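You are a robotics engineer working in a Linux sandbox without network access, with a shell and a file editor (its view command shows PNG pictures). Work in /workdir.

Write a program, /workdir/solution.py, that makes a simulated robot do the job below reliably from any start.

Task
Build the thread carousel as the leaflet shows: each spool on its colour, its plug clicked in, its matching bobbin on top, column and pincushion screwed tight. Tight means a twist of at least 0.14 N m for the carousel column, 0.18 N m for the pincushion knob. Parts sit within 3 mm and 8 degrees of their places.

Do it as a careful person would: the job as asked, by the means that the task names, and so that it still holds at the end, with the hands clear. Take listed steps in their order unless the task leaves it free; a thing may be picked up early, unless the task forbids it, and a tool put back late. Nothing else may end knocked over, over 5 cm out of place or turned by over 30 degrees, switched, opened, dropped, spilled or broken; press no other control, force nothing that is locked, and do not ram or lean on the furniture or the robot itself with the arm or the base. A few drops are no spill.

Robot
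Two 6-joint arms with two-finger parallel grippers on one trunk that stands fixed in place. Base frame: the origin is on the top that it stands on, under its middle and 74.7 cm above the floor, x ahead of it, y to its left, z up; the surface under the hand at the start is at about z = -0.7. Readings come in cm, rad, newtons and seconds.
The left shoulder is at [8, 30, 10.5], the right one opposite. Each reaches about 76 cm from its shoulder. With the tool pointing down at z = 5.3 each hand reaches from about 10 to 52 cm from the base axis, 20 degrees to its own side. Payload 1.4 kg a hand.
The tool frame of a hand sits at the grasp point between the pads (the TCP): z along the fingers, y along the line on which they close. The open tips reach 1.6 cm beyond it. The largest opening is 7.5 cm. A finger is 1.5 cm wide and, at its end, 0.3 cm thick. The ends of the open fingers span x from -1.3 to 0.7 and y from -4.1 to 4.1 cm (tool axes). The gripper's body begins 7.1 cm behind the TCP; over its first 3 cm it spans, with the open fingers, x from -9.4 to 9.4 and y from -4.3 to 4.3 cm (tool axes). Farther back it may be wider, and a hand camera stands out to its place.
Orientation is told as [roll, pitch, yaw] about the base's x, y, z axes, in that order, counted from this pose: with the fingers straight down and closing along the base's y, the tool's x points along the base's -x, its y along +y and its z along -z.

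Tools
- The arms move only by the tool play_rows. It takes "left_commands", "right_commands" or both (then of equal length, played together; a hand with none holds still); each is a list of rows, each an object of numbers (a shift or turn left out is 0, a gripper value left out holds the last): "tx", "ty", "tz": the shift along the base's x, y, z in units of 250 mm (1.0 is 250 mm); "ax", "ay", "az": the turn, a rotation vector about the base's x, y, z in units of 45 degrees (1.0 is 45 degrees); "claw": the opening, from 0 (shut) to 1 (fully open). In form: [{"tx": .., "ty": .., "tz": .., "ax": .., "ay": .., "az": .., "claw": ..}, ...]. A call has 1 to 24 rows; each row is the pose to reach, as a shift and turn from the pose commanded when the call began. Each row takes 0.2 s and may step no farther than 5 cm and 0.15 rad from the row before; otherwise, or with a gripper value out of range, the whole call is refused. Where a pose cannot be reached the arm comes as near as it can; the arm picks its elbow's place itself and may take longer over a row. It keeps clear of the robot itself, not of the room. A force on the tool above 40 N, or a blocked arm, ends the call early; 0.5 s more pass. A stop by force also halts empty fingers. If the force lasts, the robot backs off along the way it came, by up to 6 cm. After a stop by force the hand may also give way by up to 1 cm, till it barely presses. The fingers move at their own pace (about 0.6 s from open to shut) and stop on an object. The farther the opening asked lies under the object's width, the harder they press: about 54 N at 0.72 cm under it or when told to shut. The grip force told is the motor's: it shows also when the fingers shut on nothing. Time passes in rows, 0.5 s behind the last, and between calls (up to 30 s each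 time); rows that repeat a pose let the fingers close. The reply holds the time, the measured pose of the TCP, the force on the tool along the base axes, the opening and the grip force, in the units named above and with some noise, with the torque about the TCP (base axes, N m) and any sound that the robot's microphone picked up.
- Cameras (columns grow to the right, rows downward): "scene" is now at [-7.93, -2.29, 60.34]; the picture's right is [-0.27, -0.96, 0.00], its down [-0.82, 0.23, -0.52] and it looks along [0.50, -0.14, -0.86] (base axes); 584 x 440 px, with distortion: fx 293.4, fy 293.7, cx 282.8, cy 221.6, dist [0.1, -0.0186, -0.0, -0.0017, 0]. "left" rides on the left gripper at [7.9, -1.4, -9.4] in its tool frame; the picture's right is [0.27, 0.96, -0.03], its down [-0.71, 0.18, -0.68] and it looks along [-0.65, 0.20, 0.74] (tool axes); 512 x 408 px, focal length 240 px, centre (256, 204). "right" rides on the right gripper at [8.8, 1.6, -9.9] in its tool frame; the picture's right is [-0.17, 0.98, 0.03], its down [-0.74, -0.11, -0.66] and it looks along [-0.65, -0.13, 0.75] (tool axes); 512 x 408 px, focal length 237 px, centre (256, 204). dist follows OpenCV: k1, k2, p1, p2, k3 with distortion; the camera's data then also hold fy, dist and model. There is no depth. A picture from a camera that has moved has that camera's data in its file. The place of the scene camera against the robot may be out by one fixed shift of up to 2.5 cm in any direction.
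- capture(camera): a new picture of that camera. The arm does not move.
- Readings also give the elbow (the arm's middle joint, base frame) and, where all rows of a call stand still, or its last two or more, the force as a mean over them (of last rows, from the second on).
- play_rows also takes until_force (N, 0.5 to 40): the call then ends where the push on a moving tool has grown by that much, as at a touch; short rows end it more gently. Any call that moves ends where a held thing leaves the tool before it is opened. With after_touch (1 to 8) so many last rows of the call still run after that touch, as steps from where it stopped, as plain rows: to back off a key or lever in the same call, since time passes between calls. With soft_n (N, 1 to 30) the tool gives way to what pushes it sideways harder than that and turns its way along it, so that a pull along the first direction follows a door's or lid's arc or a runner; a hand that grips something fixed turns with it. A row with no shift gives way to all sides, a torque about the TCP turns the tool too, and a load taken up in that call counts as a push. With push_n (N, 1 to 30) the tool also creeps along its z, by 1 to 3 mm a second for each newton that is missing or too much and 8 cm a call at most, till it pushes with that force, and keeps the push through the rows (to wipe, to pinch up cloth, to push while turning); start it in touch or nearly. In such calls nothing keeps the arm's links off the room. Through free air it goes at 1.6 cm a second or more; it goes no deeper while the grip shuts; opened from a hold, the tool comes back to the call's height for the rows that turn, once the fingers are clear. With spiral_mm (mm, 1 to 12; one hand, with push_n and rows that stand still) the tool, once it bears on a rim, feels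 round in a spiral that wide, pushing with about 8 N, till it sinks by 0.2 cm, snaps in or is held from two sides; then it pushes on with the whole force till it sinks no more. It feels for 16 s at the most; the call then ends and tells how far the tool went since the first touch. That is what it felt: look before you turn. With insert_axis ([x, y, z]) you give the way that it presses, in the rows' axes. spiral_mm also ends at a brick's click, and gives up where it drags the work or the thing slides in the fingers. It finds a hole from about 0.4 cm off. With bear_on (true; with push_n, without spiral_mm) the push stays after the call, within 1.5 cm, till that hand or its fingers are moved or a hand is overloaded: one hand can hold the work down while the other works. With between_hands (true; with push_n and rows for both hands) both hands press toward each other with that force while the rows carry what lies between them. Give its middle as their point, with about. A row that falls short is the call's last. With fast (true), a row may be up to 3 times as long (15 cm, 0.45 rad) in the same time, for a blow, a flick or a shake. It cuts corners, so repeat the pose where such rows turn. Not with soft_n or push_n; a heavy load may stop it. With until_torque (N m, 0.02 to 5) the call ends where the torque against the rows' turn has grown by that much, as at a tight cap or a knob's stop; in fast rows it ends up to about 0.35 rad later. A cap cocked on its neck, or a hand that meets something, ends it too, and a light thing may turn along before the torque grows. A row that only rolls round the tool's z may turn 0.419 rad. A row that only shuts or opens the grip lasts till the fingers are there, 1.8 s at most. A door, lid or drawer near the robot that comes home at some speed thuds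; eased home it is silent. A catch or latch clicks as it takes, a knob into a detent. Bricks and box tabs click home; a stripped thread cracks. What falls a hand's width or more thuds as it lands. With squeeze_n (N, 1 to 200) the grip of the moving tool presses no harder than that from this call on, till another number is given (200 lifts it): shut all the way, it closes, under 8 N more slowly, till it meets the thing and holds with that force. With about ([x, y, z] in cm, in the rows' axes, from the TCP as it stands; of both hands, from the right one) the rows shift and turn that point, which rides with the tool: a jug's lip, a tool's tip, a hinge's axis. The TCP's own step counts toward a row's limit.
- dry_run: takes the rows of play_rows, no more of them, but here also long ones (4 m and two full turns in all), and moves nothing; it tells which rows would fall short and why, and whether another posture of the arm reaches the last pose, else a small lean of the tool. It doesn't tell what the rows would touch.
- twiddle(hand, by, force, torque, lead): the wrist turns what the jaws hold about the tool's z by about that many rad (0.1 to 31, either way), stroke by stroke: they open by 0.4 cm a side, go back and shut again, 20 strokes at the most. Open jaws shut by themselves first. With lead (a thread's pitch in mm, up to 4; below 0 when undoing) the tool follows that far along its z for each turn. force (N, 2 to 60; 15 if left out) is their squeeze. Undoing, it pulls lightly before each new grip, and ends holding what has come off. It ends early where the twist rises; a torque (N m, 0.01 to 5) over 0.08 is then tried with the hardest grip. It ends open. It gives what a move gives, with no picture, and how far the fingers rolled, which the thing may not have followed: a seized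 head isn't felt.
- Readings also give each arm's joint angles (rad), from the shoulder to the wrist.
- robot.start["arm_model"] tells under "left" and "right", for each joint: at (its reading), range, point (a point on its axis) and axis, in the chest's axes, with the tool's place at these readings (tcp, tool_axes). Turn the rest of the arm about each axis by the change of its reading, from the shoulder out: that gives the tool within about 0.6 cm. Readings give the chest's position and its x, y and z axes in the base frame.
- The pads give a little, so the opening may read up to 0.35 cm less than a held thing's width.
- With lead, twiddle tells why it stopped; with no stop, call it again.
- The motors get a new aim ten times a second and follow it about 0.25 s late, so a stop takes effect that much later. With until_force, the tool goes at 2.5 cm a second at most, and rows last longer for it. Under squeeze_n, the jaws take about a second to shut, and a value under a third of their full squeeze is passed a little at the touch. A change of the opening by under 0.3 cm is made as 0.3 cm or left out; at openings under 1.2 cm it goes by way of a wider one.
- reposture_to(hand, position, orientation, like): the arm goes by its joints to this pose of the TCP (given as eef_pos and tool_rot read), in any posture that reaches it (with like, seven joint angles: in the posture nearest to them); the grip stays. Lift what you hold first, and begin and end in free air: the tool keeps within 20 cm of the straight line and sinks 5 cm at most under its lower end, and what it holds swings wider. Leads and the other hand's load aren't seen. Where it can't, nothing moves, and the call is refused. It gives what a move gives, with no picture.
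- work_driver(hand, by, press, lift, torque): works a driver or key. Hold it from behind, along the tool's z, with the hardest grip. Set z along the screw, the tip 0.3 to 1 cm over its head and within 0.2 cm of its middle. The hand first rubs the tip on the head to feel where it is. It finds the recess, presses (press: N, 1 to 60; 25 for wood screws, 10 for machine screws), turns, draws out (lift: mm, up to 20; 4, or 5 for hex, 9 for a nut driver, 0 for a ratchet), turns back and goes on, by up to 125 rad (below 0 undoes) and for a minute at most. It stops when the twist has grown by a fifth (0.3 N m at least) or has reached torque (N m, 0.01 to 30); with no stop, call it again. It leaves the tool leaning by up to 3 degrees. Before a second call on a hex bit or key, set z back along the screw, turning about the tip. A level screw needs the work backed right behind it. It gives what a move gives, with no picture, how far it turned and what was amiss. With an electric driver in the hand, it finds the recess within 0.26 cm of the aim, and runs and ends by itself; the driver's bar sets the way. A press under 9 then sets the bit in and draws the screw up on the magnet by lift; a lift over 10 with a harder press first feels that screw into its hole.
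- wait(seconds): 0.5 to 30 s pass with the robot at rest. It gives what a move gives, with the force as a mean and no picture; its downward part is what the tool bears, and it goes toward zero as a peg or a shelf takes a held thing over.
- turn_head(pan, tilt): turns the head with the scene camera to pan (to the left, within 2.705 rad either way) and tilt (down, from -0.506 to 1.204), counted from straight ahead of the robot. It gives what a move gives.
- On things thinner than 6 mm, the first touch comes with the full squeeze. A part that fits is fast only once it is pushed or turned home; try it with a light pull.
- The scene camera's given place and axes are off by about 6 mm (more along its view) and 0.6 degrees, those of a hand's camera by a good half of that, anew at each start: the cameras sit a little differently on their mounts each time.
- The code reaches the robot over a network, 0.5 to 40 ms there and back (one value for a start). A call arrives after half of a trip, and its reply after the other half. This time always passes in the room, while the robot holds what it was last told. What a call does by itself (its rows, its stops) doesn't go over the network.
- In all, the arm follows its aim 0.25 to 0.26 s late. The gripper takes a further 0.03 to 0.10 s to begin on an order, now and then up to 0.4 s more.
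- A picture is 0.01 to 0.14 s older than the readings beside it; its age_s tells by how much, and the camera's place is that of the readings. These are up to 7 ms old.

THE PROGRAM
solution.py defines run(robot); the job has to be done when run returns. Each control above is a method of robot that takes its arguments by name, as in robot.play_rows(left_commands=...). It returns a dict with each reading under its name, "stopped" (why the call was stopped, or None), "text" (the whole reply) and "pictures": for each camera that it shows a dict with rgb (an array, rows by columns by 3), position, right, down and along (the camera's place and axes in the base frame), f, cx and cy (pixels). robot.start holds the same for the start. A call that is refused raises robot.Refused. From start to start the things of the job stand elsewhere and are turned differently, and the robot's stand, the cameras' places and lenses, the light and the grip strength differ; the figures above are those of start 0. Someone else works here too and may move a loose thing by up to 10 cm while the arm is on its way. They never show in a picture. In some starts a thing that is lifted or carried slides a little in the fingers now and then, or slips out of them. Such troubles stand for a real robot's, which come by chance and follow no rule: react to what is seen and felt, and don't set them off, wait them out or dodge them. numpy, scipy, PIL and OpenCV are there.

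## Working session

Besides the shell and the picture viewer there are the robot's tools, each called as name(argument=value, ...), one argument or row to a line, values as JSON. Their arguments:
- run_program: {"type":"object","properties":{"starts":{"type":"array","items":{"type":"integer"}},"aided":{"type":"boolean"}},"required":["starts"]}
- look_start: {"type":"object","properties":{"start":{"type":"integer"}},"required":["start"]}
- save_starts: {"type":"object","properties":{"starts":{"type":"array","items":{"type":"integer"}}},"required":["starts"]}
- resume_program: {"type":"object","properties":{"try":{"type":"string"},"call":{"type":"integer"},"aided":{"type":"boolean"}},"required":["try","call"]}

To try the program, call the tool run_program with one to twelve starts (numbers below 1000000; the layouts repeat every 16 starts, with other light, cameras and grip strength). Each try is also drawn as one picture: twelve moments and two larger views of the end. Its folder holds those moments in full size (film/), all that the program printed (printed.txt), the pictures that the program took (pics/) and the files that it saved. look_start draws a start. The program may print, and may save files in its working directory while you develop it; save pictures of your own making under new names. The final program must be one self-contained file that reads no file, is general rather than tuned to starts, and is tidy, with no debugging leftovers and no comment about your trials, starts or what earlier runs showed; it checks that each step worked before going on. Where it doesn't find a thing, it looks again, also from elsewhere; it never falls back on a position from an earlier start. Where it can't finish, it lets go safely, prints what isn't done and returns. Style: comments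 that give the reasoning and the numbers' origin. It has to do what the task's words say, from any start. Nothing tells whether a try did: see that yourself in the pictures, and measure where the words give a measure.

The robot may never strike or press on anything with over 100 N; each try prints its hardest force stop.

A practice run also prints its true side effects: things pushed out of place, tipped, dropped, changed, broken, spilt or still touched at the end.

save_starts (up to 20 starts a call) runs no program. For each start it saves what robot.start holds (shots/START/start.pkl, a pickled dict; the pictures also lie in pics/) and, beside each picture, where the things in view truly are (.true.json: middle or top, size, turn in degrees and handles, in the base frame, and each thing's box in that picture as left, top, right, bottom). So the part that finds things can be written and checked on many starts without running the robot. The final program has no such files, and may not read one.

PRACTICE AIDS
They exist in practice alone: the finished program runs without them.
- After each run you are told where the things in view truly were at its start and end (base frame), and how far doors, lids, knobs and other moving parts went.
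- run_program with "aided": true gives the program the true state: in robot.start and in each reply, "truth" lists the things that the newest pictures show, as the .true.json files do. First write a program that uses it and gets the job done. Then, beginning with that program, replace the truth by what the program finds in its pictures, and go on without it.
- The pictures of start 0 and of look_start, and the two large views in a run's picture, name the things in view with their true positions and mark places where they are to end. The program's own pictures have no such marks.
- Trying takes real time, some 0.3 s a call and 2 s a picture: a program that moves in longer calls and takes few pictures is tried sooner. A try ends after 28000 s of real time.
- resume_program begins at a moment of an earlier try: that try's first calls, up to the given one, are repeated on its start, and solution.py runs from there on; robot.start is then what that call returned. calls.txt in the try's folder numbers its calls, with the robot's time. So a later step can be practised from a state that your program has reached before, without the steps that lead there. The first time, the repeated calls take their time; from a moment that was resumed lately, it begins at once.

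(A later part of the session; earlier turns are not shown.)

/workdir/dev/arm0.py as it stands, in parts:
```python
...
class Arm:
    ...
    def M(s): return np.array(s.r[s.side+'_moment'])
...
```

View /workdir/tmp/m.png

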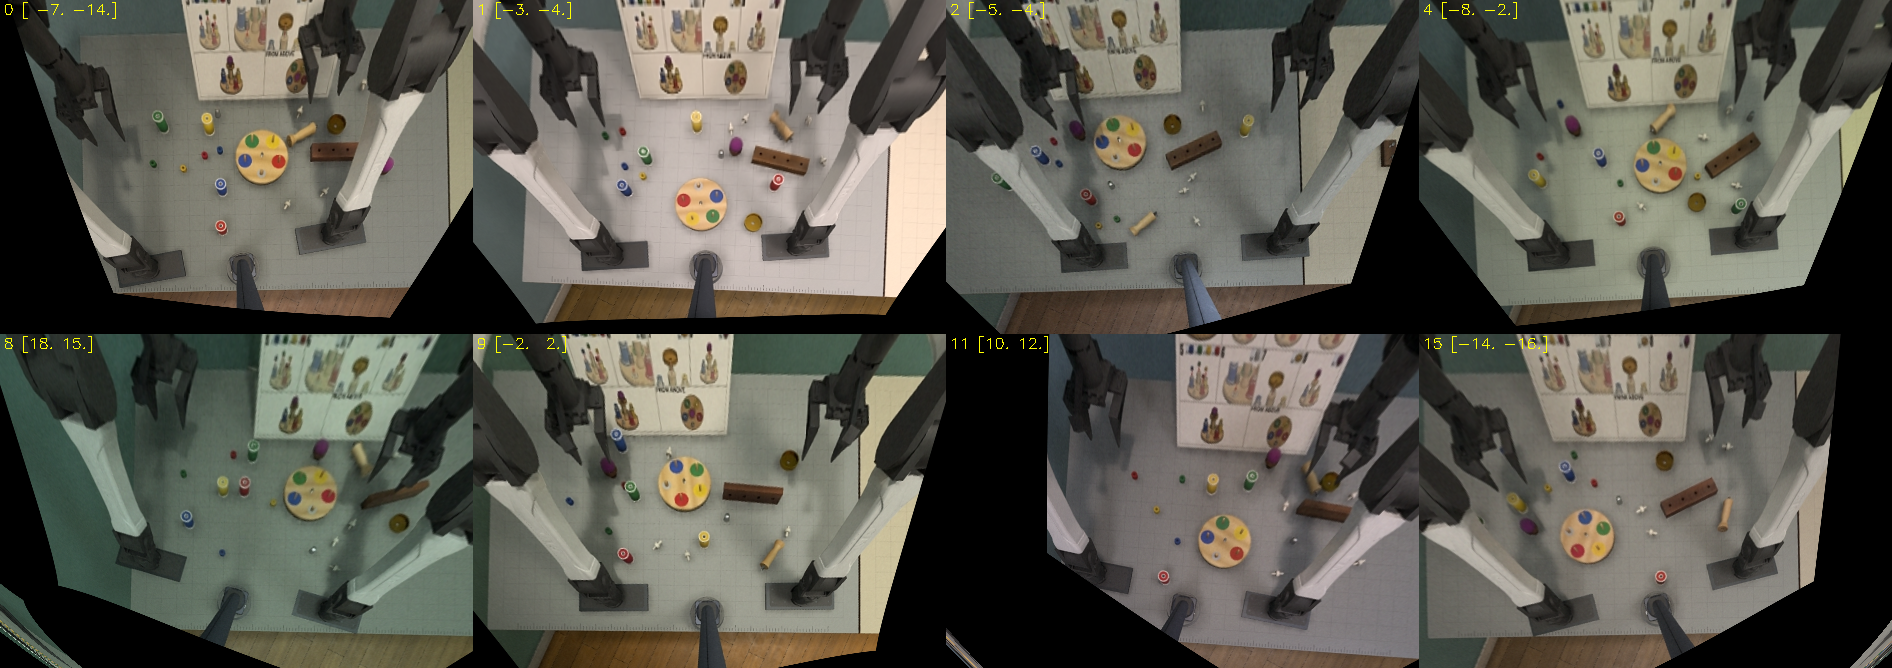

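View /workdir/tmp/n.png

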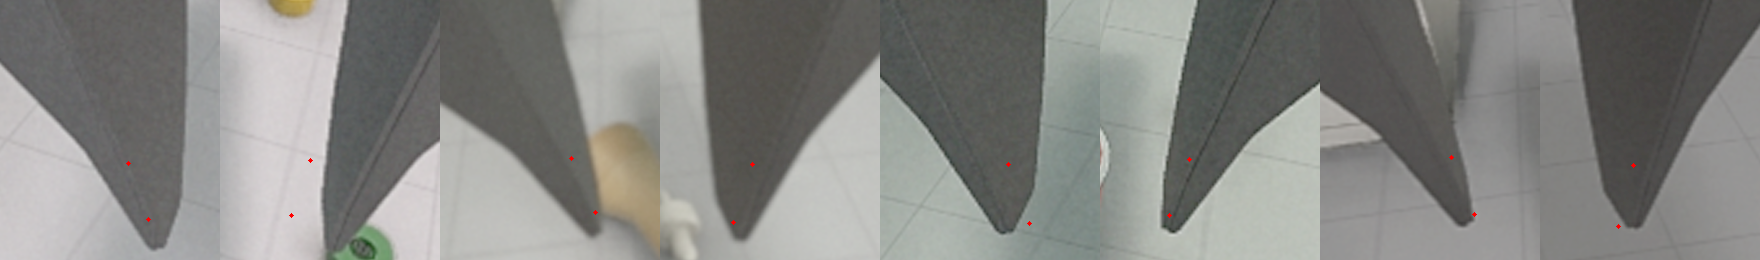

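```bash
mkdir -p /workdir/src && cd /workdir && cat > src/00_head.py <<'E'
"""Builds the thread carousel: column, spools, plugs, bobbins, thimble, dish, pincushion knob."""
import cv2
import numpy as np
from scipy.optimize import least_squares
from scipy.spatial.transform import Rotation

EX, EY, EZ = np.eye(3)
DOWN = np.diag([-1.0, 1.0, -1.0])  # the tool's axes with the fingers straight down
DEG = np.pi / 180


# ---------------------------------------------------------------- geometry

def turn(vector):
    return cv2.Rodrigues(np.asarray(vector, float))[0]


def turn_of(matrix):
    return Rotation.from_matrix(matrix).as_rotvec()


def norm(v):
    return np.linalg.norm(v, axis=-1)


def unit(v):
    v = np.asarray(v, float)
    return v / np.maximum(norm(v), 1e-12)[..., None]


def wrap(angle):
    return (angle + np.pi) % (2 * np.pi) - np.pi


def heading(angle):
    return np.stack([np.cos(angle), np.sin(angle), 0 * angle], -1)


def swing(a, b):
    """The smallest rotation that takes direction a to direction b."""
    axis = np.cross(a, b)
    angle = np.arctan2(norm(axis), a @ b)
    return turn(unit(axis if norm(axis) > 1e-9 else np.cross(a, [0.6, 0.64, 0.48])) * angle)


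class Pose:
    """A place p and axes R (as columns); a @ b chains poses, a(points) maps points."""

    def __init__(self, p=(0, 0, 0), R=np.eye(3)):
        self.p, self.R = np.array(p, float), np.array(R, float)

    def __matmul__(self, other):
        return Pose(self(other.p), self.R @ other.R)

    def __call__(self, points):
        return np.asarray(points) @ self.R.T + self.p

    @property
    def inv(self):
        return Pose(-self.p @ self.R, self.R.T)

    @property
    def axis(self):
        return self.R[:, 2]

    def shifted(self, shift):
        return Pose(self.p + shift, self.R)

    def turned(self, vector, about):
        R = turn(vector)
        return Pose(about + R @ (self.p - about), R @ self.R)

    def toward(self, other, share):
        return Pose(self.p + share * (other.p - self.p), turn(share * turn_of(other.R @ self.R.T)) @ self.R)

    def angle_to(self, other):
        return np.arccos(np.clip((np.sum(self.R * other.R) - 1) / 2, -1, 1))


def lattice(reach, step, a=EX, b=EY):
    """Shifts in the plane of a and b, within reach of zero."""
    ticks = np.arange(-int(reach / step), int(reach / step) + 1) * step
    u, v = (m.reshape(-1, 1) for m in np.meshgrid(ticks, ticks))
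    shifts = u * a + v * b
    return shifts[norm(shifts) <= reach + 1e-9]


def chain(corners, step):
    """Points along a line of corners, and the line's direction at each."""
    points, tangents = [], []
    corners = np.asarray(corners, float)
    for a, b in zip(corners, corners[1:]):
        n = max(1, round(norm(b - a) / step))
        points.append(a + np.outer((np.arange(n) + 0.5) / n, b - a))
        tangents.append(np.tile(unit(b - a), (n, 1)))
    return np.vstack(points), np.vstack(tangents)


def ring(centre, radius, step):
    angles = np.linspace(0, 2 * np.pi, max(8, round(2 * np.pi * radius / step)), endpoint=False)
    return centre + radius * heading(angles), heading(angles + np.pi / 2)


def joined(outlines):
    points, tangents = zip(*outlines)
    return np.vstack(points), np.vstack(tangents)

E
cat > src/20_view.py <<'E'

# ---------------------------------------------------------------- pictures

def sample(image, uv):
    """Bilinear look-up of an image at pixel places of any shape; zero outside it."""
    flat = uv.reshape(-1, uv.shape[-2] if uv.ndim > 1 else 1, 2).astype(np.float32)
    return cv2.remap(image, flat, None, cv2.INTER_LINEAR).reshape(uv.shape[:-1] + image.shape[2:])


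class View:
    """One picture with the camera's pose, and the fitting of known outlines to its edges."""

    def __init__(self, picture):
        self.rgb = np.asarray(picture['rgb'])
        self.f = picture['f']
        self.centre = np.array([picture['cx'], picture['cy']]) - 0.5  # counted from the first pixel's middle
        self.pose = Pose(picture['position'], Rotation.from_matrix(
            np.array([picture['right'], picture['down'], picture['along']]).T).as_matrix())
        if 'dist' in picture:
            lens = np.array([[self.f, 0, self.centre[0]], [0, picture['fy'], self.centre[1]], [0, 0, 1]])
            plain = lens.copy()
            plain[1, 1] = self.f
            self.rgb = cv2.undistort(self.rgb, lens, np.asarray(picture['dist'], float), None, plain)
        self.image = cv2.GaussianBlur(self.rgb.astype(np.float32), (0, 0), 0.7)
        self.clear = np.zeros(self.rgb.shape[:2], np.float32)  # 1 where nothing of the robot is in the way
        self.clear[3:-3, 3:-3] = 1
        self.anchored = False
        # Edges as doubled-angle vectors: an outline scores where edges run along it, and clutter cancels.
        # Their length saturates at about 2 % contrast a pixel, so that a part in shadow counts in full.
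        gy, gx = np.gradient(self.image, axis=(0, 1))
        field = np.dstack([(gx * gx - gy * gy).mean(2), 2 * (gx * gy).mean(2)])
        faint = 0.8 + 0.016 * cv2.blur(self.image.mean(2), (5, 5))
        self.edges = field / (norm(field) + faint ** 2)[..., None]
        self.blurred = {}

    def project(self, points):
        local = (np.asarray(points) - self.pose.p) @ self.pose.R
        return self.centre + self.f * local[..., :2] / np.maximum(local[..., 2:], 0.05)

    def rays(self, uv):
        """Directions through pixels, in the camera's own axes."""
        return np.concatenate([(uv - self.centre) / self.f, np.ones(uv.shape[:-1] + (1,))], -1)

    def on_plane(self, uv, height):
        d = self.rays(uv) @ self.pose.R.T
        return self.pose.p + d * (height - self.pose.p[2]) / np.minimum(d[..., 2:], -1e-3)

    def grain(self, point):
        """The size of a pixel at a point, in cm."""
        return max((point - self.pose.p) @ self.pose.axis, 1.0) / self.f

    def shows(self, points):
        return sample(self.clear, self.project(points)) > 0.99

    def trace(self, shape, pose, hidden=None):
        """A shape's outline: its points in space and in the picture, and the picture's normals to it."""
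        points, tangents = shape.outline(pose.inv(self.pose.p), self.grain(pose.p))
        points, tangents = pose(points), tangents @ pose.R.T
        if hidden is not None:
            keep = ~hidden(self.pose.p, points)
            points, tangents = points[keep], tangents[keep]
        uv = self.project(points)
        along = unit(self.project(points + 0.01 * tangents) - uv)
        return points, uv, along[:, ::-1] * [1, -1]

    def scores(self, shape, pose, shifts=np.zeros((1, 3)), blur=0, hidden=None):
        """How well the outline lies on edges at each shift of the pose: near 0 by chance, 1 at best."""
        points, _, n = self.trace(shape, pose, hidden)
        if len(points) < 8:
            return np.zeros(len(shifts))
        if len(shifts) > 1:
            every = len(points) // 120 + 1
            points, n = points[::every], n[::every]
        if blur not in self.blurred:
            edges = self.edges * self.clear[..., None]
            self.blurred[blur] = np.dstack([cv2.GaussianBlur(edges, (0, 0), blur) if blur else edges, self.clear])
        found = sample(self.blurred[blur], self.project(points + shifts[:, None]))
        agree = found[..., 0] * (n[:, 0] ** 2 - n[:, 1] ** 2) + found[..., 1] * 2 * n[:, 0] * n[:, 1]
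        return agree.sum(1) / np.maximum(found[..., 2].sum(1), shape.least_seen * len(points))

    def search(self, shape, poses, shifts, blur=0, hidden=None):
        """Each pose at its best shift with its score, the best first."""
        results = []
        for pose in poses:
            scores = self.scores(shape, pose, shifts, blur, hidden)
            results.append((scores.max(), pose.shifted(shifts[scores.argmax()])))
        return sorted(results, key=lambda result: -result[0])

    def nearest_edges(self, uv, normals, reach):
        """How far along each normal the most likely edge lies (pixels), and how much it counts."""
        t = np.arange(-reach - 1, reach + 1.1, 0.5)
        profile = sample(self.image, uv[:, None] + t[:, None] * normals[:, None])
        slope = np.sqrt(((profile[:, 2:] - profile[:, :-2]) ** 2).mean(2))
        before, here, after, t = slope[:, :-2], slope[:, 1:-1], slope[:, 2:], t[2:-2]
        faint = 1.2 + 0.025 * profile.mean((1, 2))[:, None]
        worth = (here >= before) * (here > after) * here ** 2 / (here ** 2 + faint ** 2)
        pick = np.arange(len(uv)), (worth * here ** 0.3 * np.exp(-0.5 * (t / (0.7 * reach)) ** 2)).argmax(1)
        bend = np.minimum(before[pick] - 2 * here[pick] + after[pick], -1e-6)
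        offset = t[pick[1]] + np.clip(0.25 * (before[pick] - after[pick]) / bend, -0.25, 0.25)
        return offset, worth[pick] * (sample(self.clear, uv + offset[:, None] * normals) > 0.99)


def fit(views, shape, pose, spread, prior=None, axes=np.eye(3), reaches=(3, 2, 1.5, 1.5), hidden=None):
    """Moves a pose until the shape's outline lies on the edges of the views.

    spread says how far the pose may be from the prior: three shifts (cm) and three turns (rad), in the given axes.
    """
    prior = prior or pose
    stiff = np.diag(1 / np.square(np.maximum(spread, 1e-4)))
    for reach in reaches:
        H = stiff.copy()
        g = stiff @ np.r_[(prior.p - pose.p) @ axes, turn_of(prior.R @ pose.R.T) @ axes]
        for view in views:
            points, uv, normals = view.trace(shape, pose, hidden)
            if len(points) < 8:
                continue
            offset, worth = view.nearest_edges(uv, normals, reach)
            # Cauchy weights; neighbouring points share their errors, so each counts as good to a pixel only.
            weight = worth / (1 + (offset / (0.35 * reach)) ** 2)
            local = (points - view.pose.p) @ view.pose.R
            depth = np.maximum(local[:, 2:], 0.05)
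            pull = np.c_[normals, -(normals * local[:, :2] / depth).sum(1)] * view.f / depth @ view.pose.R.T
            J = np.c_[pull @ axes, np.cross(points - pose.p, pull) @ axes]
            H += J.T @ (J * weight[:, None])
            g += J.T @ (weight * offset)
        step = np.linalg.solve(H, g)
        pose = Pose(pose.p + axes @ step[:3], turn(axes @ step[3:]) @ pose.R)
    return pose


# The mat is ruled in 5 cm squares. Its lines give a hand camera's true pose to about 0.2 mm and 0.1 degrees,
# which the arm's readings cannot. So the world frame is the mat's: axes along the lines, z = 0 on its face.
CELL = 5.0


def strokes_of(rgb):
    """The faint straight dark lines of a picture, as pairs of pixel places."""
    grey = np.log(rgb.astype(np.float32).mean(2) + 5)
    fine = cv2.GaussianBlur(grey, (0, 0), 1.3)
    box = np.ones((9, 9), np.uint8)
    calm = (cv2.dilate(fine, box) - cv2.erode(fine, box) < 0.22) & (fine > np.percentile(fine, 70) - 0.75)
    gy, gx = np.gradient(fine - cv2.GaussianBlur(grey, (0, 0), 4))
    (gxy, gxx), gyy = np.gradient(gx), np.gradient(gy, axis=0)
    across = 0.5 * np.arctan2(2 * gxy, gxx - gyy)
    bend = (gxx + gyy) / 2 + np.hypot((gxx - gyy) / 2, gxy)
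    nx, ny = np.cos(across), np.sin(across)
    off = -(gx * nx + gy * ny) / np.maximum(bend, 1e-9)
    valley = calm & (np.abs(off) < 0.75) & (bend > max(3 * np.median(np.abs(gxx[calm])), 4e-4))
    pieces = []
    for angle in np.arange(8) * np.pi / 8:  # one direction at a time, so that crossing lines stay apart
        mask = valley & (np.abs(ny * np.cos(angle) - nx * np.sin(angle)) < 0.42)
        _, labels, stats, _ = cv2.connectedComponentsWithStats(mask.astype(np.uint8))
        ys, xs = np.nonzero(mask)
        label = labels[ys, xs]
        pieces += [(ys[label == k], xs[label == k]) for k in 1 + np.nonzero(stats[1:, cv2.CC_STAT_AREA] >= 14)[0]]
    used, strokes = np.zeros(grey.shape, bool), []
    for y, x in sorted(pieces, key=lambda piece: -len(piece[0])):
        if used[y, x].mean() > 0.2:
            continue
        uv = np.c_[x + off[y, x] * nx[y, x], y + off[y, x] * ny[y, x]]
        variance, directions = np.linalg.eigh(np.cov(uv.T))
        if variance[0] < 0.35 and variance[1] > 12:
            used[y, x] = True
            strokes.append(uv.mean(0) + np.outer([-1, 1], directions[:, 1]) * np.sqrt(variance[1]))
    return np.array(strokes).reshape(-1, 2, 2)


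def pose_on_grid(view):
    """The camera's pose from the mat's lines, taken in the square nearest to view.pose; None if they don't tell."""
    strokes = strokes_of(view.rgb)
    if len(strokes) < 10:
        return None
    rays, length = view.rays(strokes), norm(strokes[:, 0] - strokes[:, 1])
    # First the turn alone: the plane through the camera and a line holds the mat's x or y direction.
    planes, R = unit(np.cross(rays[:, 0], rays[:, 1])), view.pose.R
    for slack in (0.15, 0.1, 0.06, 0.03, 0.02, 0.01, 0.01, 0.005):
        normal = planes @ R.T
        along = (np.abs(normal[:, 1]) < np.abs(normal[:, 0])).astype(int)
        miss, J = normal[np.arange(len(along)), along], np.cross(normal, np.eye(3)[along])
        sigma = np.hypot(slack, 0.3 / length)
        weight = length / (sigma + miss ** 2 / sigma) ** 2
        R = turn(-np.linalg.solve(J.T @ (J * weight[:, None]) + 100 * np.eye(3), J.T @ (miss * weight))) @ R
    middle = rays.mean(1) @ R.T
    keep = (np.abs(miss) < 2.5 * sigma) & (middle[:, 2] < -0.2)
    rays, length, middle, across = rays[keep], length[keep], middle[keep], 1 - along[keep]
    if min(np.sum(across == 0), np.sum(across == 1)) < 3:
        return None
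    # Then the height at which the lines are 5 cm apart, and their phase.
    each = np.arange(len(across))
    slant = -middle[each, across] / middle[:, 2]
    heights = view.pose.p[2] + np.arange(-2.5, 2.5, 0.03)
    waves = np.exp(2j * np.pi / CELL * np.outer(heights, slant)) * length
    phases = np.array([waves[:, across == k].sum(1) for k in (0, 1)])
    best = np.abs(phases).sum(0).argmax()
    near = view.pose.p[:2]
    p = np.r_[near + wrap(-np.angle(phases[:, best]) - 2 * np.pi * near / CELL) * CELL / 2 / np.pi, heights[best]]
    line = np.round((p[across] + slant * p[2]) / CELL) * CELL

    def misses(x):
        eye = p + x[:3]
        plane = (np.eye(3)[across] * eye[2] + np.outer(line - eye[across], EZ)) @ turn(x[3:]) @ R
        scale = view.f / norm(plane[:, :2]) * np.sqrt(length / 20)
        return (np.einsum('ijk,ik->ij', rays, plane) * scale[:, None]).ravel()

    result = least_squares(misses, np.zeros(6), loss='cauchy', f_scale=0.3, max_nfev=15)
    good = np.abs(result.fun).reshape(-1, 2).max(1) < 0.7
    doubt = 0.25 * np.sqrt(np.diag(np.linalg.inv(result.jac.T @ result.jac + 1e-6 * np.eye(6)))[:3].sum())
    if good.sum() < max(9, 0.5 * len(good)) or doubt > 0.12:
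        return None
    return Pose(p + result.x[:3], turn(result.x[3:]) @ R)

E
cat > dev/lib.py <<'E'
import glob,pickle,json,time,sys,os
for _f in sorted(glob.glob('/workdir/src/*.py')): exec(compile(open(_f).read(),_f,'exec'))
np.set_printoptions(precision=2,suppress=True,linewidth=200)
def rpy(a): return Rotation.from_euler('xyz', a).as_matrix() @ DOWN
def crop(v,P,half,items=(),size=240,label='',g=.75):
    u,w=v.project(np.array(P,float)); h=half/v.grain(np.array(P,float)); k=-size/2/h; M=np.array([[k,0,size/2-k*u],[0,k,size/2-k*w]])
    im=cv2.warpAffine(v.rgb[...,::-1],M,(size,size),flags=cv2.INTER_CUBIC); im=(255*(im/255.)**g).astype(np.uint8)
    for it in items:
        for q in v.trace(it[0],it[1])[1]:
            x,y=np.round(M@np.r_[q,1]).astype(int)
            if 0<=x<size and 0<=y<size: im[y,x]=it[2] if len(it)>2 else (0,0,255)
    cv2.putText(im,str(label),(3,12),0,.42,(0,255,255),1); return im
def sheet(ims,c=8,o='/workdir/tmp/m.png'):
    ims=list(ims); c=min(c,len(ims))
    while len(ims)%c: ims.append(ims[0]*0)
    cv2.imwrite(o,np.vstack([np.hstack(ims[i:i+c]) for i in range(0,len(ims),c)]))
def last(k=-1): return sorted(glob.glob('/workdir/runs/*'),key=lambda s:int(os.path.basename(s).split('_')[0]))[k]
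E
cat > dev/fitfinger.py <<'E'
exec(open('/workdir/dev/lib.py').read())
V0=np.array([[-3.5,.3,-3],[-.5,0,1.6],[.3,0,1.6],[.3,.22,1.6],[.7,1.,-1.3],[1.5,3.4,-6]])
class F:
    least_seen=.5
    def __init__(s,V,gap=7.5): s.V=V; s.gap=gap
    def outline(s,eye,grain):
        o=[]
        for sg in (1,-1):
            C=(s.V+[0,s.gap/2,0])*[1,sg,1]
            for a,b,n in zip(C,C[1:],(20,6,3,20,16)):
                o.append((a+np.outer((np.arange(n)+.5)/n,b-a),np.tile(unit(b-a),(n,1))))
        return joined(o)
D=[]
for f in sorted(glob.glob('/workdir/shots/*/start.pkl')):
    d=pickle.load(open(f,'rb'))
    for c in ('left','right'):
        v=View(d['pictures'][c]); T=Pose(d[c+'_eef_pos'],rpy(d[c+'_tool_rot'])); v.pose=T.inv@v.pose
        sc,P=v.search(F(V0),[Pose(v.pose.axis*k) for k in (-.8,-.4,0,.4,.8)],lattice(1.2,.06,v.pose.R[:,0],v.pose.R[:,1]),blur=2)[0]
        D.append([v,P])
V=V0.copy()
for it,reach in enumerate((8,6,5,4,3,3,2,2,2,1.5,1.5,1.5)):
    n=V.size; H=np.zeros((n+6*len(D),)*2); g=np.zeros(len(H))
    sp=np.full(V.shape,.5); sp[1:3,1]=.001; sp[1:4,2]=.02; sp[0,2]=sp[5,2]=.01
    H[:n,:n]+=np.diag(1/sp.ravel()**2); g[:n]+=((V0-V)/sp**2).ravel()
    for k,(v,P) in enumerate(D):
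        pts,uv,nr=v.trace(F(V),P); off,w=v.nearest_edges(uv,nr,reach); w=w/(1+(off/.35/reach)**2)
        J=[]
        for i in range(n):
            W=V.copy(); W.flat[i]+=1e-3; J.append(((v.trace(F(W),P)[1]-uv)*nr).sum(1)/1e-3)
        for i in range(6):
            e=np.eye(6)[i]*1e-3; J.append(((v.trace(F(V),Pose(P.p+e[:3],turn(e[3:])@P.R))[1]-uv)*nr).sum(1)/1e-3)
        J=np.array(J).T; ix=np.r_[np.arange(n),n+6*k+np.arange(6)]
        H[np.ix_(ix,ix)]+=J.T@(J*w[:,None]); g[ix]+=J.T@(w*off)
        st=1/np.array([.3]*3+[.006]*3)**2; H[ix[n:],ix[n:]]+=st; g[ix[n:]]-=st*np.r_[P.p,turn_of(P.R)]
    x=np.linalg.solve(H,g); V=V+x[:n].reshape(V.shape)
    for k,d in enumerate(D): e=x[n+6*k:][:6]; d[1]=Pose(d[1].p+e[:3],turn(e[3:])@d[1].R)
print(V); E=np.array([np.r_[P.p,turn_of(P.R)/DEG] for v,P in D]); print(E.mean(0),E.std(0),np.abs(E).max(0))
S=np.array([v.scores(F(V),P)[0] for v,P in D]); print(np.sort(S))
C=np.array([np.r_[v.pose.p,v.f] for v,P in D]); print(C[::2].min(0),C[::2].max(0),C[1::2].min(0),C[1::2].max(0))
sheet([crop(D[i][0],[0,0,-1.5],7,[(F(V),D[i][1])],size=480,g=.6) for i in np.argsort(S)[[0,1,20,40]]])
E
python3 dev/fitfinger.py
```

```text
[[-4.66  0.19 -3.  ]
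 [-0.74 -0.    1.57]
 [ 0.5   0.    1.6 ]
 [ 0.57  0.25  1.61]
 [ 0.56  0.89 -1.72]
 [ 1.19  3.49 -6.  ]]
[-0.01  0.01 -0.12 -0.02 -0.    0.02] [0.36 0.2  0.39 0.14 0.12 0.12] [1.47 0.85 1.16 0.34 0.35 0.31]
[0.32 0.4  0.43 0.44 0.44 0.44 0.71 0.72 0.73 0.73 0.73 0.73 0.74 0.74 0.74 0.74 0.74 0.74 0.74 0.74 0.75 0.75 0.75 0.75 0.75 0.75 0.75 0.76 0.76 0.76 0.76 0.76 0.76 0.77 0.77 0.77 0.77 0.77 0.77
 0.77 0.78 0.78 0.78 0.78 0.78 0.78 0.78 0.78 0.79 0.79 0.81 0.83]
[  7.48  -2.26 -10.   239.4 ] [  8.71  -1.    -9.42 300.1 ] [  7.6    0.97  -9.82 237.  ] [  8.92   2.24  -9.23 295.3 ]
```

View /workdir/tmp/m.png

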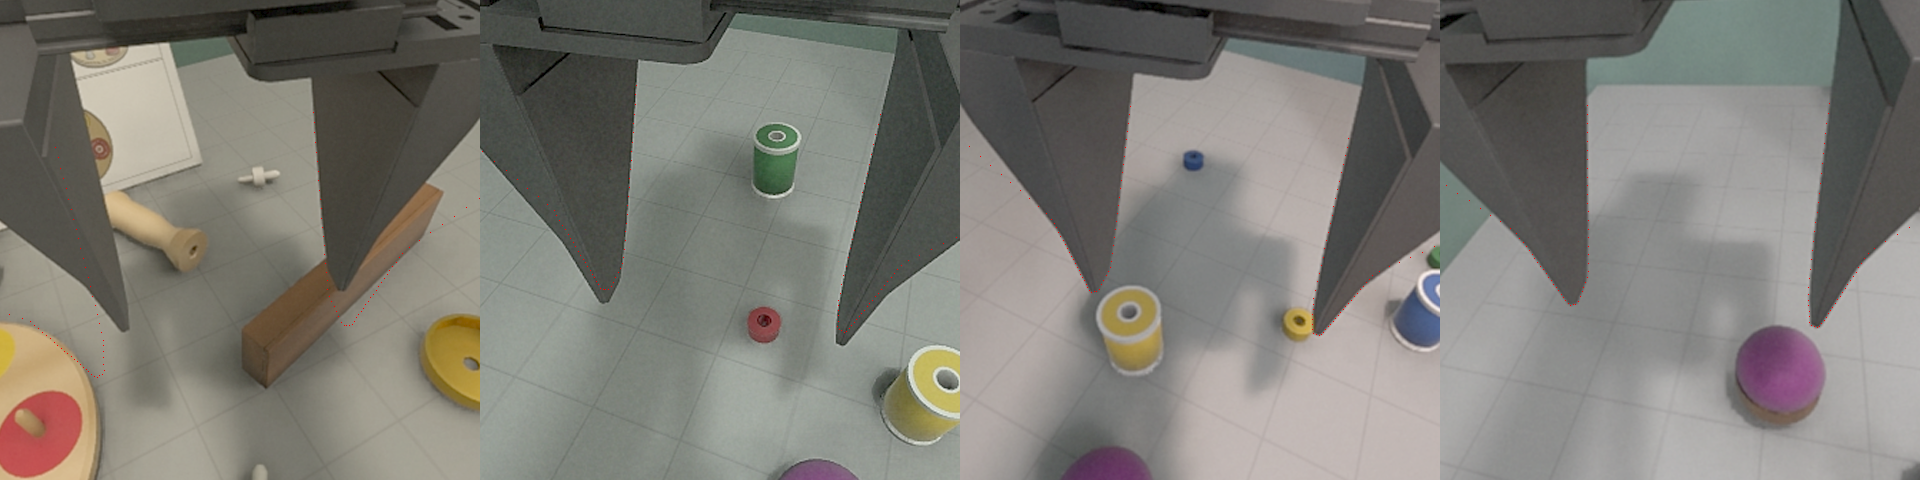

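```bash
cd /workdir && sed -i 's/^V0=.*/V0=np.array([[-4.66,.19,-3],[-.74,0,1.6],[.5,0,1.6],[.55,.25,1.6],[.56,.89,-1.72],[1.19,3.49,-6]])/' dev/fitfinger.py && python3 dev/fitfinger.py
cat > src/10_shapes.py <<'E'

# ---------------------------------------------------------------- the things' shapes
# All sizes are in cm, measured in hand-camera pictures against the mat's grid.

class Wire:
    """A shape whose outline is a fixed set of lines."""
    least_seen = 0.5  # scores are taken over at least this share of the outline

    def __init__(self, outlines):
        self.lines = joined(outlines)

    def outline(self, eye, grain):
        return self.lines


class Lathe:
    """A turned part: (radius, height) corners from its foot up, and the circles that show as edges.

    Its frame has z along the axis, upward as it is fitted, and its origin half way up.
    """
    least_seen = 0.6

    def __init__(self, profile, circles):
        self.height = profile[-1][1]
        self.profile = np.array(profile, float) - [0, self.height / 2]
        self.circles = np.array(circles, float) - [0, self.height / 2]
        self.radius = self.profile[:, 0].max()
        self.levels = self.profile[:, 1] + 1e-6 * np.arange(len(profile))

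    def at(self, height):
        """The point of the axis at a height over the foot."""
        return (height - self.height / 2) * EZ

    def radius_at(self, z):
        return np.interp(z, self.levels, self.profile[:, 0], left=0, right=0)

    def hides(self, eye, points, grow=-0.02, reach=None):
        """Which points lie behind the part as seen from the eye."""
        steps = np.geomspace(0.06, self.height + self.radius, 22) if reach is None else np.arange(0, reach, 0.25)
        way = points[:, None] + unit(eye - points)[:, None] * steps[:, None]
        radius = self.radius_at(way[..., 2])
        return ((radius > 0) & (norm(way[..., :2]) < radius + grow)).any(1)

    def outline(self, eye, grain):
        step = max(2 * grain, (self.height + 2 * self.radius) / 70)
        lines = [ring(z * EZ, r, step) for r, z in self.circles]
        bearing, away = np.arctan2(eye[1], eye[0]), max(norm(eye[:2]), 1e-6)
        for (r0, z0), (r1, z1) in zip(self.profile, self.profile[1:]):
            if z1 > z0:  # a cone's contour: the two lines along which its face is edge-on to the eye
                cosine = (r0 + (r1 - r0) * (eye[2] - z0) / (z1 - z0)) / away
                for side in (1, -1) if abs(cosine) < 1 else ():
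                    out = heading(bearing + side * np.arccos(cosine))
                    lines.append(chain([r0 * out + z0 * EZ, r1 * out + z1 * EZ], step))
        points, tangents = joined(lines)
        seen = ~self.hides(eye, points)
        return points[seen], tangents[seen]

E
cat > dev/fitparts.py <<'E'
exec(open('/workdir/dev/lib.py').read())
L=pickle.load(open('/workdir/runs/005_start10/log.pkl','rb'))
M=Pose([-2.2,-3.1,.4],turn(EZ*6.3*DEG))
views=[]
for i,e in enumerate(L):
    if e[0]!='pic': continue
    v=View(e[3]); v.pose=M@v.pose; P=pose_on_grid(v)
    if P is None: print('no grid',i); continue
    v.pose=P; v.tag=e[2]; v.i=i
    g=v.image; dark=((g.max(2)<62)&(g.max(2)-g.min(2)<14)).astype(np.uint8); dark=cv2.morphologyEx(dark,cv2.MORPH_OPEN,np.ones((5,5)))
    n,lab=cv2.connectedComponents(dark); keep=np.isin(lab,[k for k in np.unique(lab[-3]) if k])
    v.clear[cv2.dilate(keep.astype(np.uint8),np.ones((7,7)))>0]=0
    views.append(v)
def spool(r=1.65,rb=1.57,t=.2,H=4.5,rl=1.42,ri=.6,b=.4): return Lathe([(r,0),(r,t),(rb,t),(rb,H-t),(r,H-t),(r,H)],[(r,0),(rb,t),(r,H-t),(r,H),(rl,H),(ri,H),(b,H)])
def bobbin(r=.96,h0=.08,h1=1.09,b=.38): return Lathe([(0,0),(0,h0),(r,h0),(r,h1),(0,h1),(0,1.17)],[(r,h0),(r,h1),(b,h1)])
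def thimble(r0=1.,r1=.78,H=2.15): return Lathe([(r0,0),(r1,H)],[(r0,0),(r1,H)])
def dish(r=2.9,H=1.4,ri=2.65,b=.42,t=.3):
    s=Lathe([(r,0),(r,H)],[(r,0),(r,H),(ri,H)]); o=s.outline
    s.outline=lambda e,g: joined([o(e,g),ring((t-H/2)*EZ,b,.08)]); return s
def plug(rt=.18,ht=.35,rs=.36,h0=1.4,rc=.9,h1=2.3,rp=.26,hp=3.45,rq=.15,H=3.7): return Lathe([(rt,0),(rs,ht),(rs,h0),(rc,h0),(rc,h1),(rp,h1),(rp,hp),(rq,H)],[(rt,0),(rc,h0),(rc,h1),(rq,H)])
def column(r0=1.6,r1=1.55,r2=1.1,r3=1.05,r4=1.3,r5=1.3,r6=1.3,r7=1.3,r8=1.3,r9=1.4,h=9,rs=.3,H=10.3):
    return Lathe([(r0,0),(r1,.6),(r2,1.4),(r3,2.),(r4,3.2),(r5,4.4),(r6,5.6),(r7,7),(r8,8),(r9,h),(rs,h),(rs,H)],[(r0,0),(r9,h),(rs,H)])
def knob(rn=1.1,h0=1.4,rc=2.1,h1=2.4,r1=2.,r2=1.95,r3=1.7,r4=1.2,r5=.6,H=4.9): return Lathe([(rn,0),(rn,h0),(rc,h0),(rc,h1),(1.9,h1),(r1,3),(r2,3.5),(r3,4),(r4,4.5),(r5,4.8),(0,H)],[(rn,0),(rc,h0),(rc,h1)])
def base(R=8.4,h=1.6,Rt=8.2,hb=1.4,d=5.6,rd=1.9,rg=1.2,rp=.32,hp=4.0,rq=.5,hq=3,hs=2.4,a=72.,b=144.):
    class B:
        least_seen=.3
        def outline(s,eye,g):
            o=[ring(h*EZ,Rt,.3),ring(hs*EZ,.3,.1)]; P,T=ring(hb*EZ,R,.3); o.append((P,T))
            for an in (a,b,-b,-a):
                c=d*heading(an*DEG); o.append(ring(c+h*EZ,rd,.12)); l=Lathe([(rp,0),(rp,hp-h),(.15,4.4-h)],[(.15,4.4-h)]); c=c+(4.4+h)/2*EZ; P,T=l.outline(eye-c,g); o.append((P+c,T))
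            c=d*EX; o.append(ring(c+h*EZ,rg,.12)); l=Lathe([(rq,0),(rq,hq-h)],[(rq,hq-h),(rq,0)]); c=c+(hq+h)/2*EZ; P,T=l.outline(eye-c,g); o.append((P+c,T))
            return joined(o)
    return B()
ims=[]
import inspect
for fn,p,lying,half in ((spool,(22.9,-28.1,1.85),0,3.3),(bobbin,(39.6,22.2,.185),0,1.6),(thimble,(55.7,-32.1,.675),0,2),(dish,(40.9,-31.8,.3),0,3.5),(plug,(32.7,-9.6,.45),96,2.3),(column,(38,-1.6,1.15),91,6),(knob,(34.7,4.5,2.05),0,3.3),(base,(18.8,-1,-.4),0,8)):
    p=M(np.array(p)); vs=[v for v in views if norm(v.pose.p-p)<23 and v.shows(p)]
    names=list(inspect.signature(fn).parameters); x0=np.array(fn.__defaults__); x=x0.copy(); sh=fn()
    cands=[Pose(p,turn(EZ*a*DEG)@turn(EY*lying*DEG)) for a in range(0,360,8)] if lying else [Pose(p,M.R)]
    sh_=lattice(.8,.07); best=max(((sum(v.scores(sh,c,sh_,1) for v in vs),c) for c in cands),key=lambda r:r[0].max()); P=best[1].shifted(sh_[best[0].argmax()])
    for reach in (4,4,3,3,2,2,2,1.5,1.5,1.5,1.5):
        n=len(x); sp=np.r_[np.full(n,.3),5,5,.3 if lying else .001,[.2 if lying else 1e-4]*2,.2]; 
        if fn is base: sp[n-2:n]=5
        H=np.diag(1/sp**2); g=np.r_[(x0-x)/sp[:n]**2,np.zeros(6)]
        for v in vs:
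            pts,uv,nr=v.trace(fn(*x),P); off,w=v.nearest_edges(uv,nr,reach); w=w/(1+(off/.35/reach)**2); J=[]
            for i in range(n+6):
                e=np.eye(n+6)[i]*1e-5; u2=v.trace(fn(*(x+e[:n])),Pose(P.p+e[n:n+3],turn(e[n+3:])@P.R))[1]
                J.append(((u2-uv)*nr).sum(1)/1e-5 if u2.shape==uv.shape and np.abs(u2-uv).max()<.1 else 0*off)
            J=np.array(J).T; H+=J.T@(J*w[:,None]); g+=J.T@(w*off)
        e=np.linalg.solve(H,g); x=x+e[:n]; P=Pose(P.p+e[n:n+3],turn(e[n+3:])@P.R)
        if not lying and fn is not base: P.p[2]=fn(*x).height/2
    sh=fn(*x); print(fn.__name__,len(vs),' '.join(f'{a}={b:.3f}' for a,b in zip(names,x)),M.inv(P.p),np.arccos(P.axis[2])/DEG,np.array([v.scores(sh,P)[0] for v in vs]))
    E=np.array([fit([v],sh,P,[1,1,1,1e-4,1e-4,.1]).p-P.p for v in vs]); print('   single-view 3D rms mm',np.sqrt((E**2).mean(0))*10)
    vs.sort(key=lambda v:norm(v.pose.p-p)); ims+=[crop(v,P.p,half,[(sh,P)],size=320,label=v.i) for v in vs[:3 if fn in (plug,base) else 2]]
sheet(ims,6)
E
python3 dev/fitparts.py
```

```text
[[-4.67  0.19 -3.  ]
 [-0.75 -0.    1.57]
 [ 0.5   0.    1.6 ]
 [ 0.57  0.26  1.62]
 [ 0.57  0.91 -1.85]
 [ 0.77  3.87 -6.  ]]
[-0.   -0.   -0.07 -0.02 -0.    0.03] [0.29 0.16 0.33 0.12 0.09 0.11] [0.61 0.5  0.79 0.27 0.21 0.28]
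[0.71 0.72 0.72 0.73 0.73 0.73 0.73 0.73 0.73 0.74 0.74 0.75 0.75 0.75 0.75 0.75 0.75 0.75 0.75 0.75 0.75 0.75 0.75 0.75 0.75 0.76 0.76 0.76 0.76 0.76 0.76 0.76 0.76 0.76 0.76 0.76 0.76 0.77 0.77
 0.77 0.77 0.77 0.78 0.78 0.78 0.78 0.78 0.79 0.79 0.79 0.8  0.8 ]
[  7.48  -2.26 -10.   239.4 ] [  8.71  -1.    -9.42 300.1 ] [  7.6    0.97  -9.82 237.  ] [  8.92   2.24  -9.23 295.3 ]
no grid 62
spool 4 r=1.652 rb=1.531 t=0.343 H=4.505 rl=1.431 ri=0.623 b=0.435 [ 23.64 -28.06   1.85] 0.0006312286406342563 [0.88 0.71 0.8  0.77]
   single-view 3D rms mm [0.24 0.11 0.19]
bobbin 2 r=0.947 h0=0.092 h1=1.086 b=0.402 [39.98 22.32  0.18] 0.00028887087828627074 [0.75 0.83]
   single-view 3D rms mm [0.17 0.12 0.18]
thimble 4 r0=0.992 r1=0.716 H=1.991 [ 56.48 -31.86   0.6 ] 0.0002382227372578333 [0.68 0.7  0.75 0.59]
   single-view 3D rms mm [0.75 0.52 0.74]
dish 4 r=2.888 H=1.392 ri=2.621 b=0.454 t=0.403 [ 41.71 -31.66   0.3 ] 0.002195661821988892 [0.87 0.84 0.8  0.82]
   single-view 3D rms mm [0.12 0.07 0.07]
plug 6 rt=0.163 ht=0.296 rs=0.334 h0=1.465 rc=0.832 h1=2.425 rp=0.229 hp=3.557 rq=0.006 H=3.674 [33.29 -9.52  0.47] 96.37072977231013 [0.67 0.46 0.35 0.63 0.64 0.56]
   single-view 3D rms mm [1.38 0.49 1.96]
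column 2 r0=1.597 r1=1.593 r2=1.014 r3=1.033 r4=1.058 r5=1.270 r6=1.253 r7=1.239 r8=1.394 r9=1.497 h=8.777 rs=0.362 H=10.167 [38.63 -1.53  1.17] 90.87033611449772 [0.75 0.75]
   single-view 3D rms mm [0.02 0.02 0.04]
knob 8 rn=1.238 h0=1.602 rc=2.083 h1=2.708 r1=2.141 r2=2.044 r3=1.855 r4=1.616 r5=0.600 H=4.154 [35.2   4.55  1.68] 0.0022043941199817087 [0.71 0.81 0.87 0.88 0.83 0.85 0.84 0.47]
   single-view 3D rms mm [0.45 0.23 0.96]
base 5 R=8.306 h=1.611 Rt=8.263 hb=1.552 d=5.596 rd=1.853 rg=1.226 rp=0.303 hp=4.024 rq=0.607 hq=2.998 hs=2.575 a=71.879 b=144.209 [19.17 -1.29 -0.4 ] 0.009805000671232415 [0.19 0.14 0.24 0.13 0.14]
   single-view 3D rms mm [0.24 0.54 0.27]
```

View /workdir/tmp/m.png

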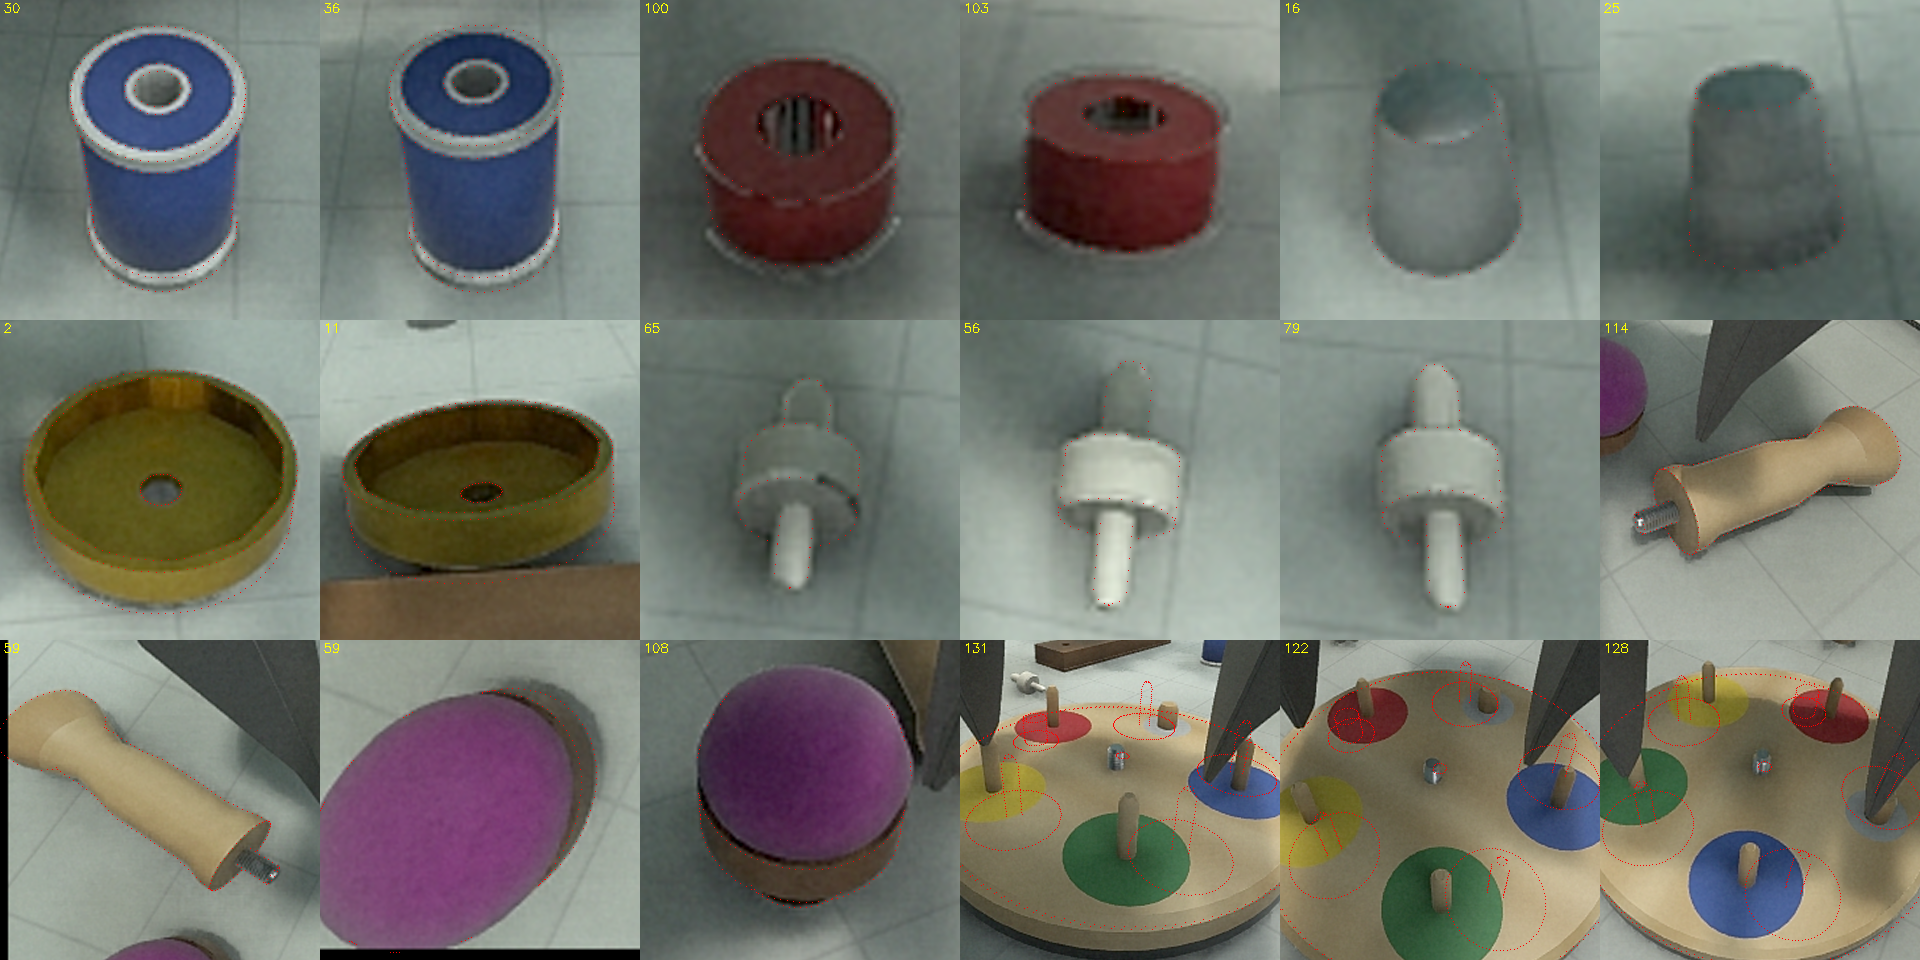

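```bash
cd /workdir && python3 - <<'E'
s=open('dev/fitparts.py').read()
s=s.replace("else [Pose(p,M.R)]","else [Pose(p,M.R@turn(-EZ*90*DEG))]")
import re
s=re.sub(r"def knob\(.*\n","def knob(rn=1.1,h0=1.5,rc=2.1,h1=2.6,rb=2.05,hc=3.3,H=4.9): return Lathe([(rn,0),(rn,h0),(rc,h0),(rc,h1)]+[(rb*np.cos(a*DEG),hc+(H-hc)*np.sin(a*DEG)) for a in (-15,0,15,30,45,60,75,90)],[(rn,0),(rc,h0),(rc,h1)])\n",s)
s=re.sub(r"def thimble\(.*\n","def thimble(r0=1.,r1=.74,h1=1.95,H=2.15): return Lathe([(r0,0),(r1,h1),(.4,H-.04),(0,H)],[(r0,0),(r1,h1)])\n",s)
s=re.sub(r"def column\(.*\n.*\n","def column(r0=1.6,h0=.6,r1=1.1,h1=1.8,r2=1.,h2=2.8,r3=1.25,h3=4.2,r4=1.25,h4=7.5,r9=1.5,h5=8.5,h=8.8,rs=.35,H=10.3):\n    return Lathe([(r0,0),(r0,h0),(r1,h1),(r2,h2),(r3,h3),(r4,h4),(r9,h5),(r9,h),(rs,h),(rs,H)],[(r0,0),(r9,h),(rs,H)])\n",s)
s=s.replace("norm(v.pose.p-p)<23","norm(v.pose.p-p)<(30 if fn in (base,column) else 23)").replace("R=8.4,h=1.6,Rt=8.2,hb=1.4,d=5.6,rd=1.9","R=8.4,h=1.8,Rt=8.1,hb=1.4,d=5.6,rd=2.0").replace("(4,4,3,3,2,2,2,1.5","(8,8,6,6,)*(fn is base)+(4,4,3,3,2,2,2,1.5").replace("hq=3,hs=2.4","hq=3.2,hs=2.8")
s=s.replace("(spool,(22.9,-28.1,1.85),0,3.3),(bobbin,(39.6,22.2,.185),0,1.6),","").replace("(dish,(40.9,-31.8,.3),0,3.5),(plug,(32.7,-9.6,.45),96,2.3),","")
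s=s.replace("size=320","size=480").replace("vs[:3 if fn in (plug,base) else 2]","vs if (fn,v.i) in ((base,131),(base,122),(base,93),(knob,117),(knob,111),(column,114),(column,76),(thimble,25))").replace("sheet(ims,6)","sheet(ims,4)")
open('dev/fitparts.py','w').write(s)
E
python3 dev/fitparts.py
```

```text
no grid 62
thimble 4 r0=0.995 r1=0.716 h1=1.984 H=1.903 [ 56.47 -31.86   0.55] 5.623251645203712e-05 [0.68 0.71 0.75 0.59]
   single-view 3D rms mm [0.65 0.48 0.67]
column 6 r0=1.599 h0=0.470 r1=1.106 h1=1.800 r2=0.907 h2=2.422 r3=1.254 h3=4.216 r4=1.246 h4=7.582 r9=1.489 h5=8.356 h=8.812 rs=0.361 H=10.202 [38.65 -1.53  1.15] 90.65413036861726 [0.8  0.77 0.84 0.77 0.36 0.81]
   single-view 3D rms mm [0.45 0.69 0.92]
knob 8 rn=1.188 h0=1.714 rc=2.091 h1=2.815 rb=2.138 hc=3.106 H=5.071 [35.19  4.55  2.14] 0.002173876204912501 [0.8  0.83 0.87 0.88 0.87 0.85 0.89 0.81]
   single-view 3D rms mm [0.2  0.26 0.32]
base 10 R=8.399 h=2.005 Rt=8.094 hb=1.698 d=5.601 rd=2.183 rg=1.393 rp=0.335 hp=4.120 rq=0.561 hq=3.448 hs=3.096 a=72.004 b=143.993 [19.38 -1.04 -0.4 ] 0.01384477892354423 [0.75 0.87 0.88 0.82 0.84 0.78 0.82 0.81 0.8  0.76]
   single-view 3D rms mm [0.12 0.1  0.14]
```

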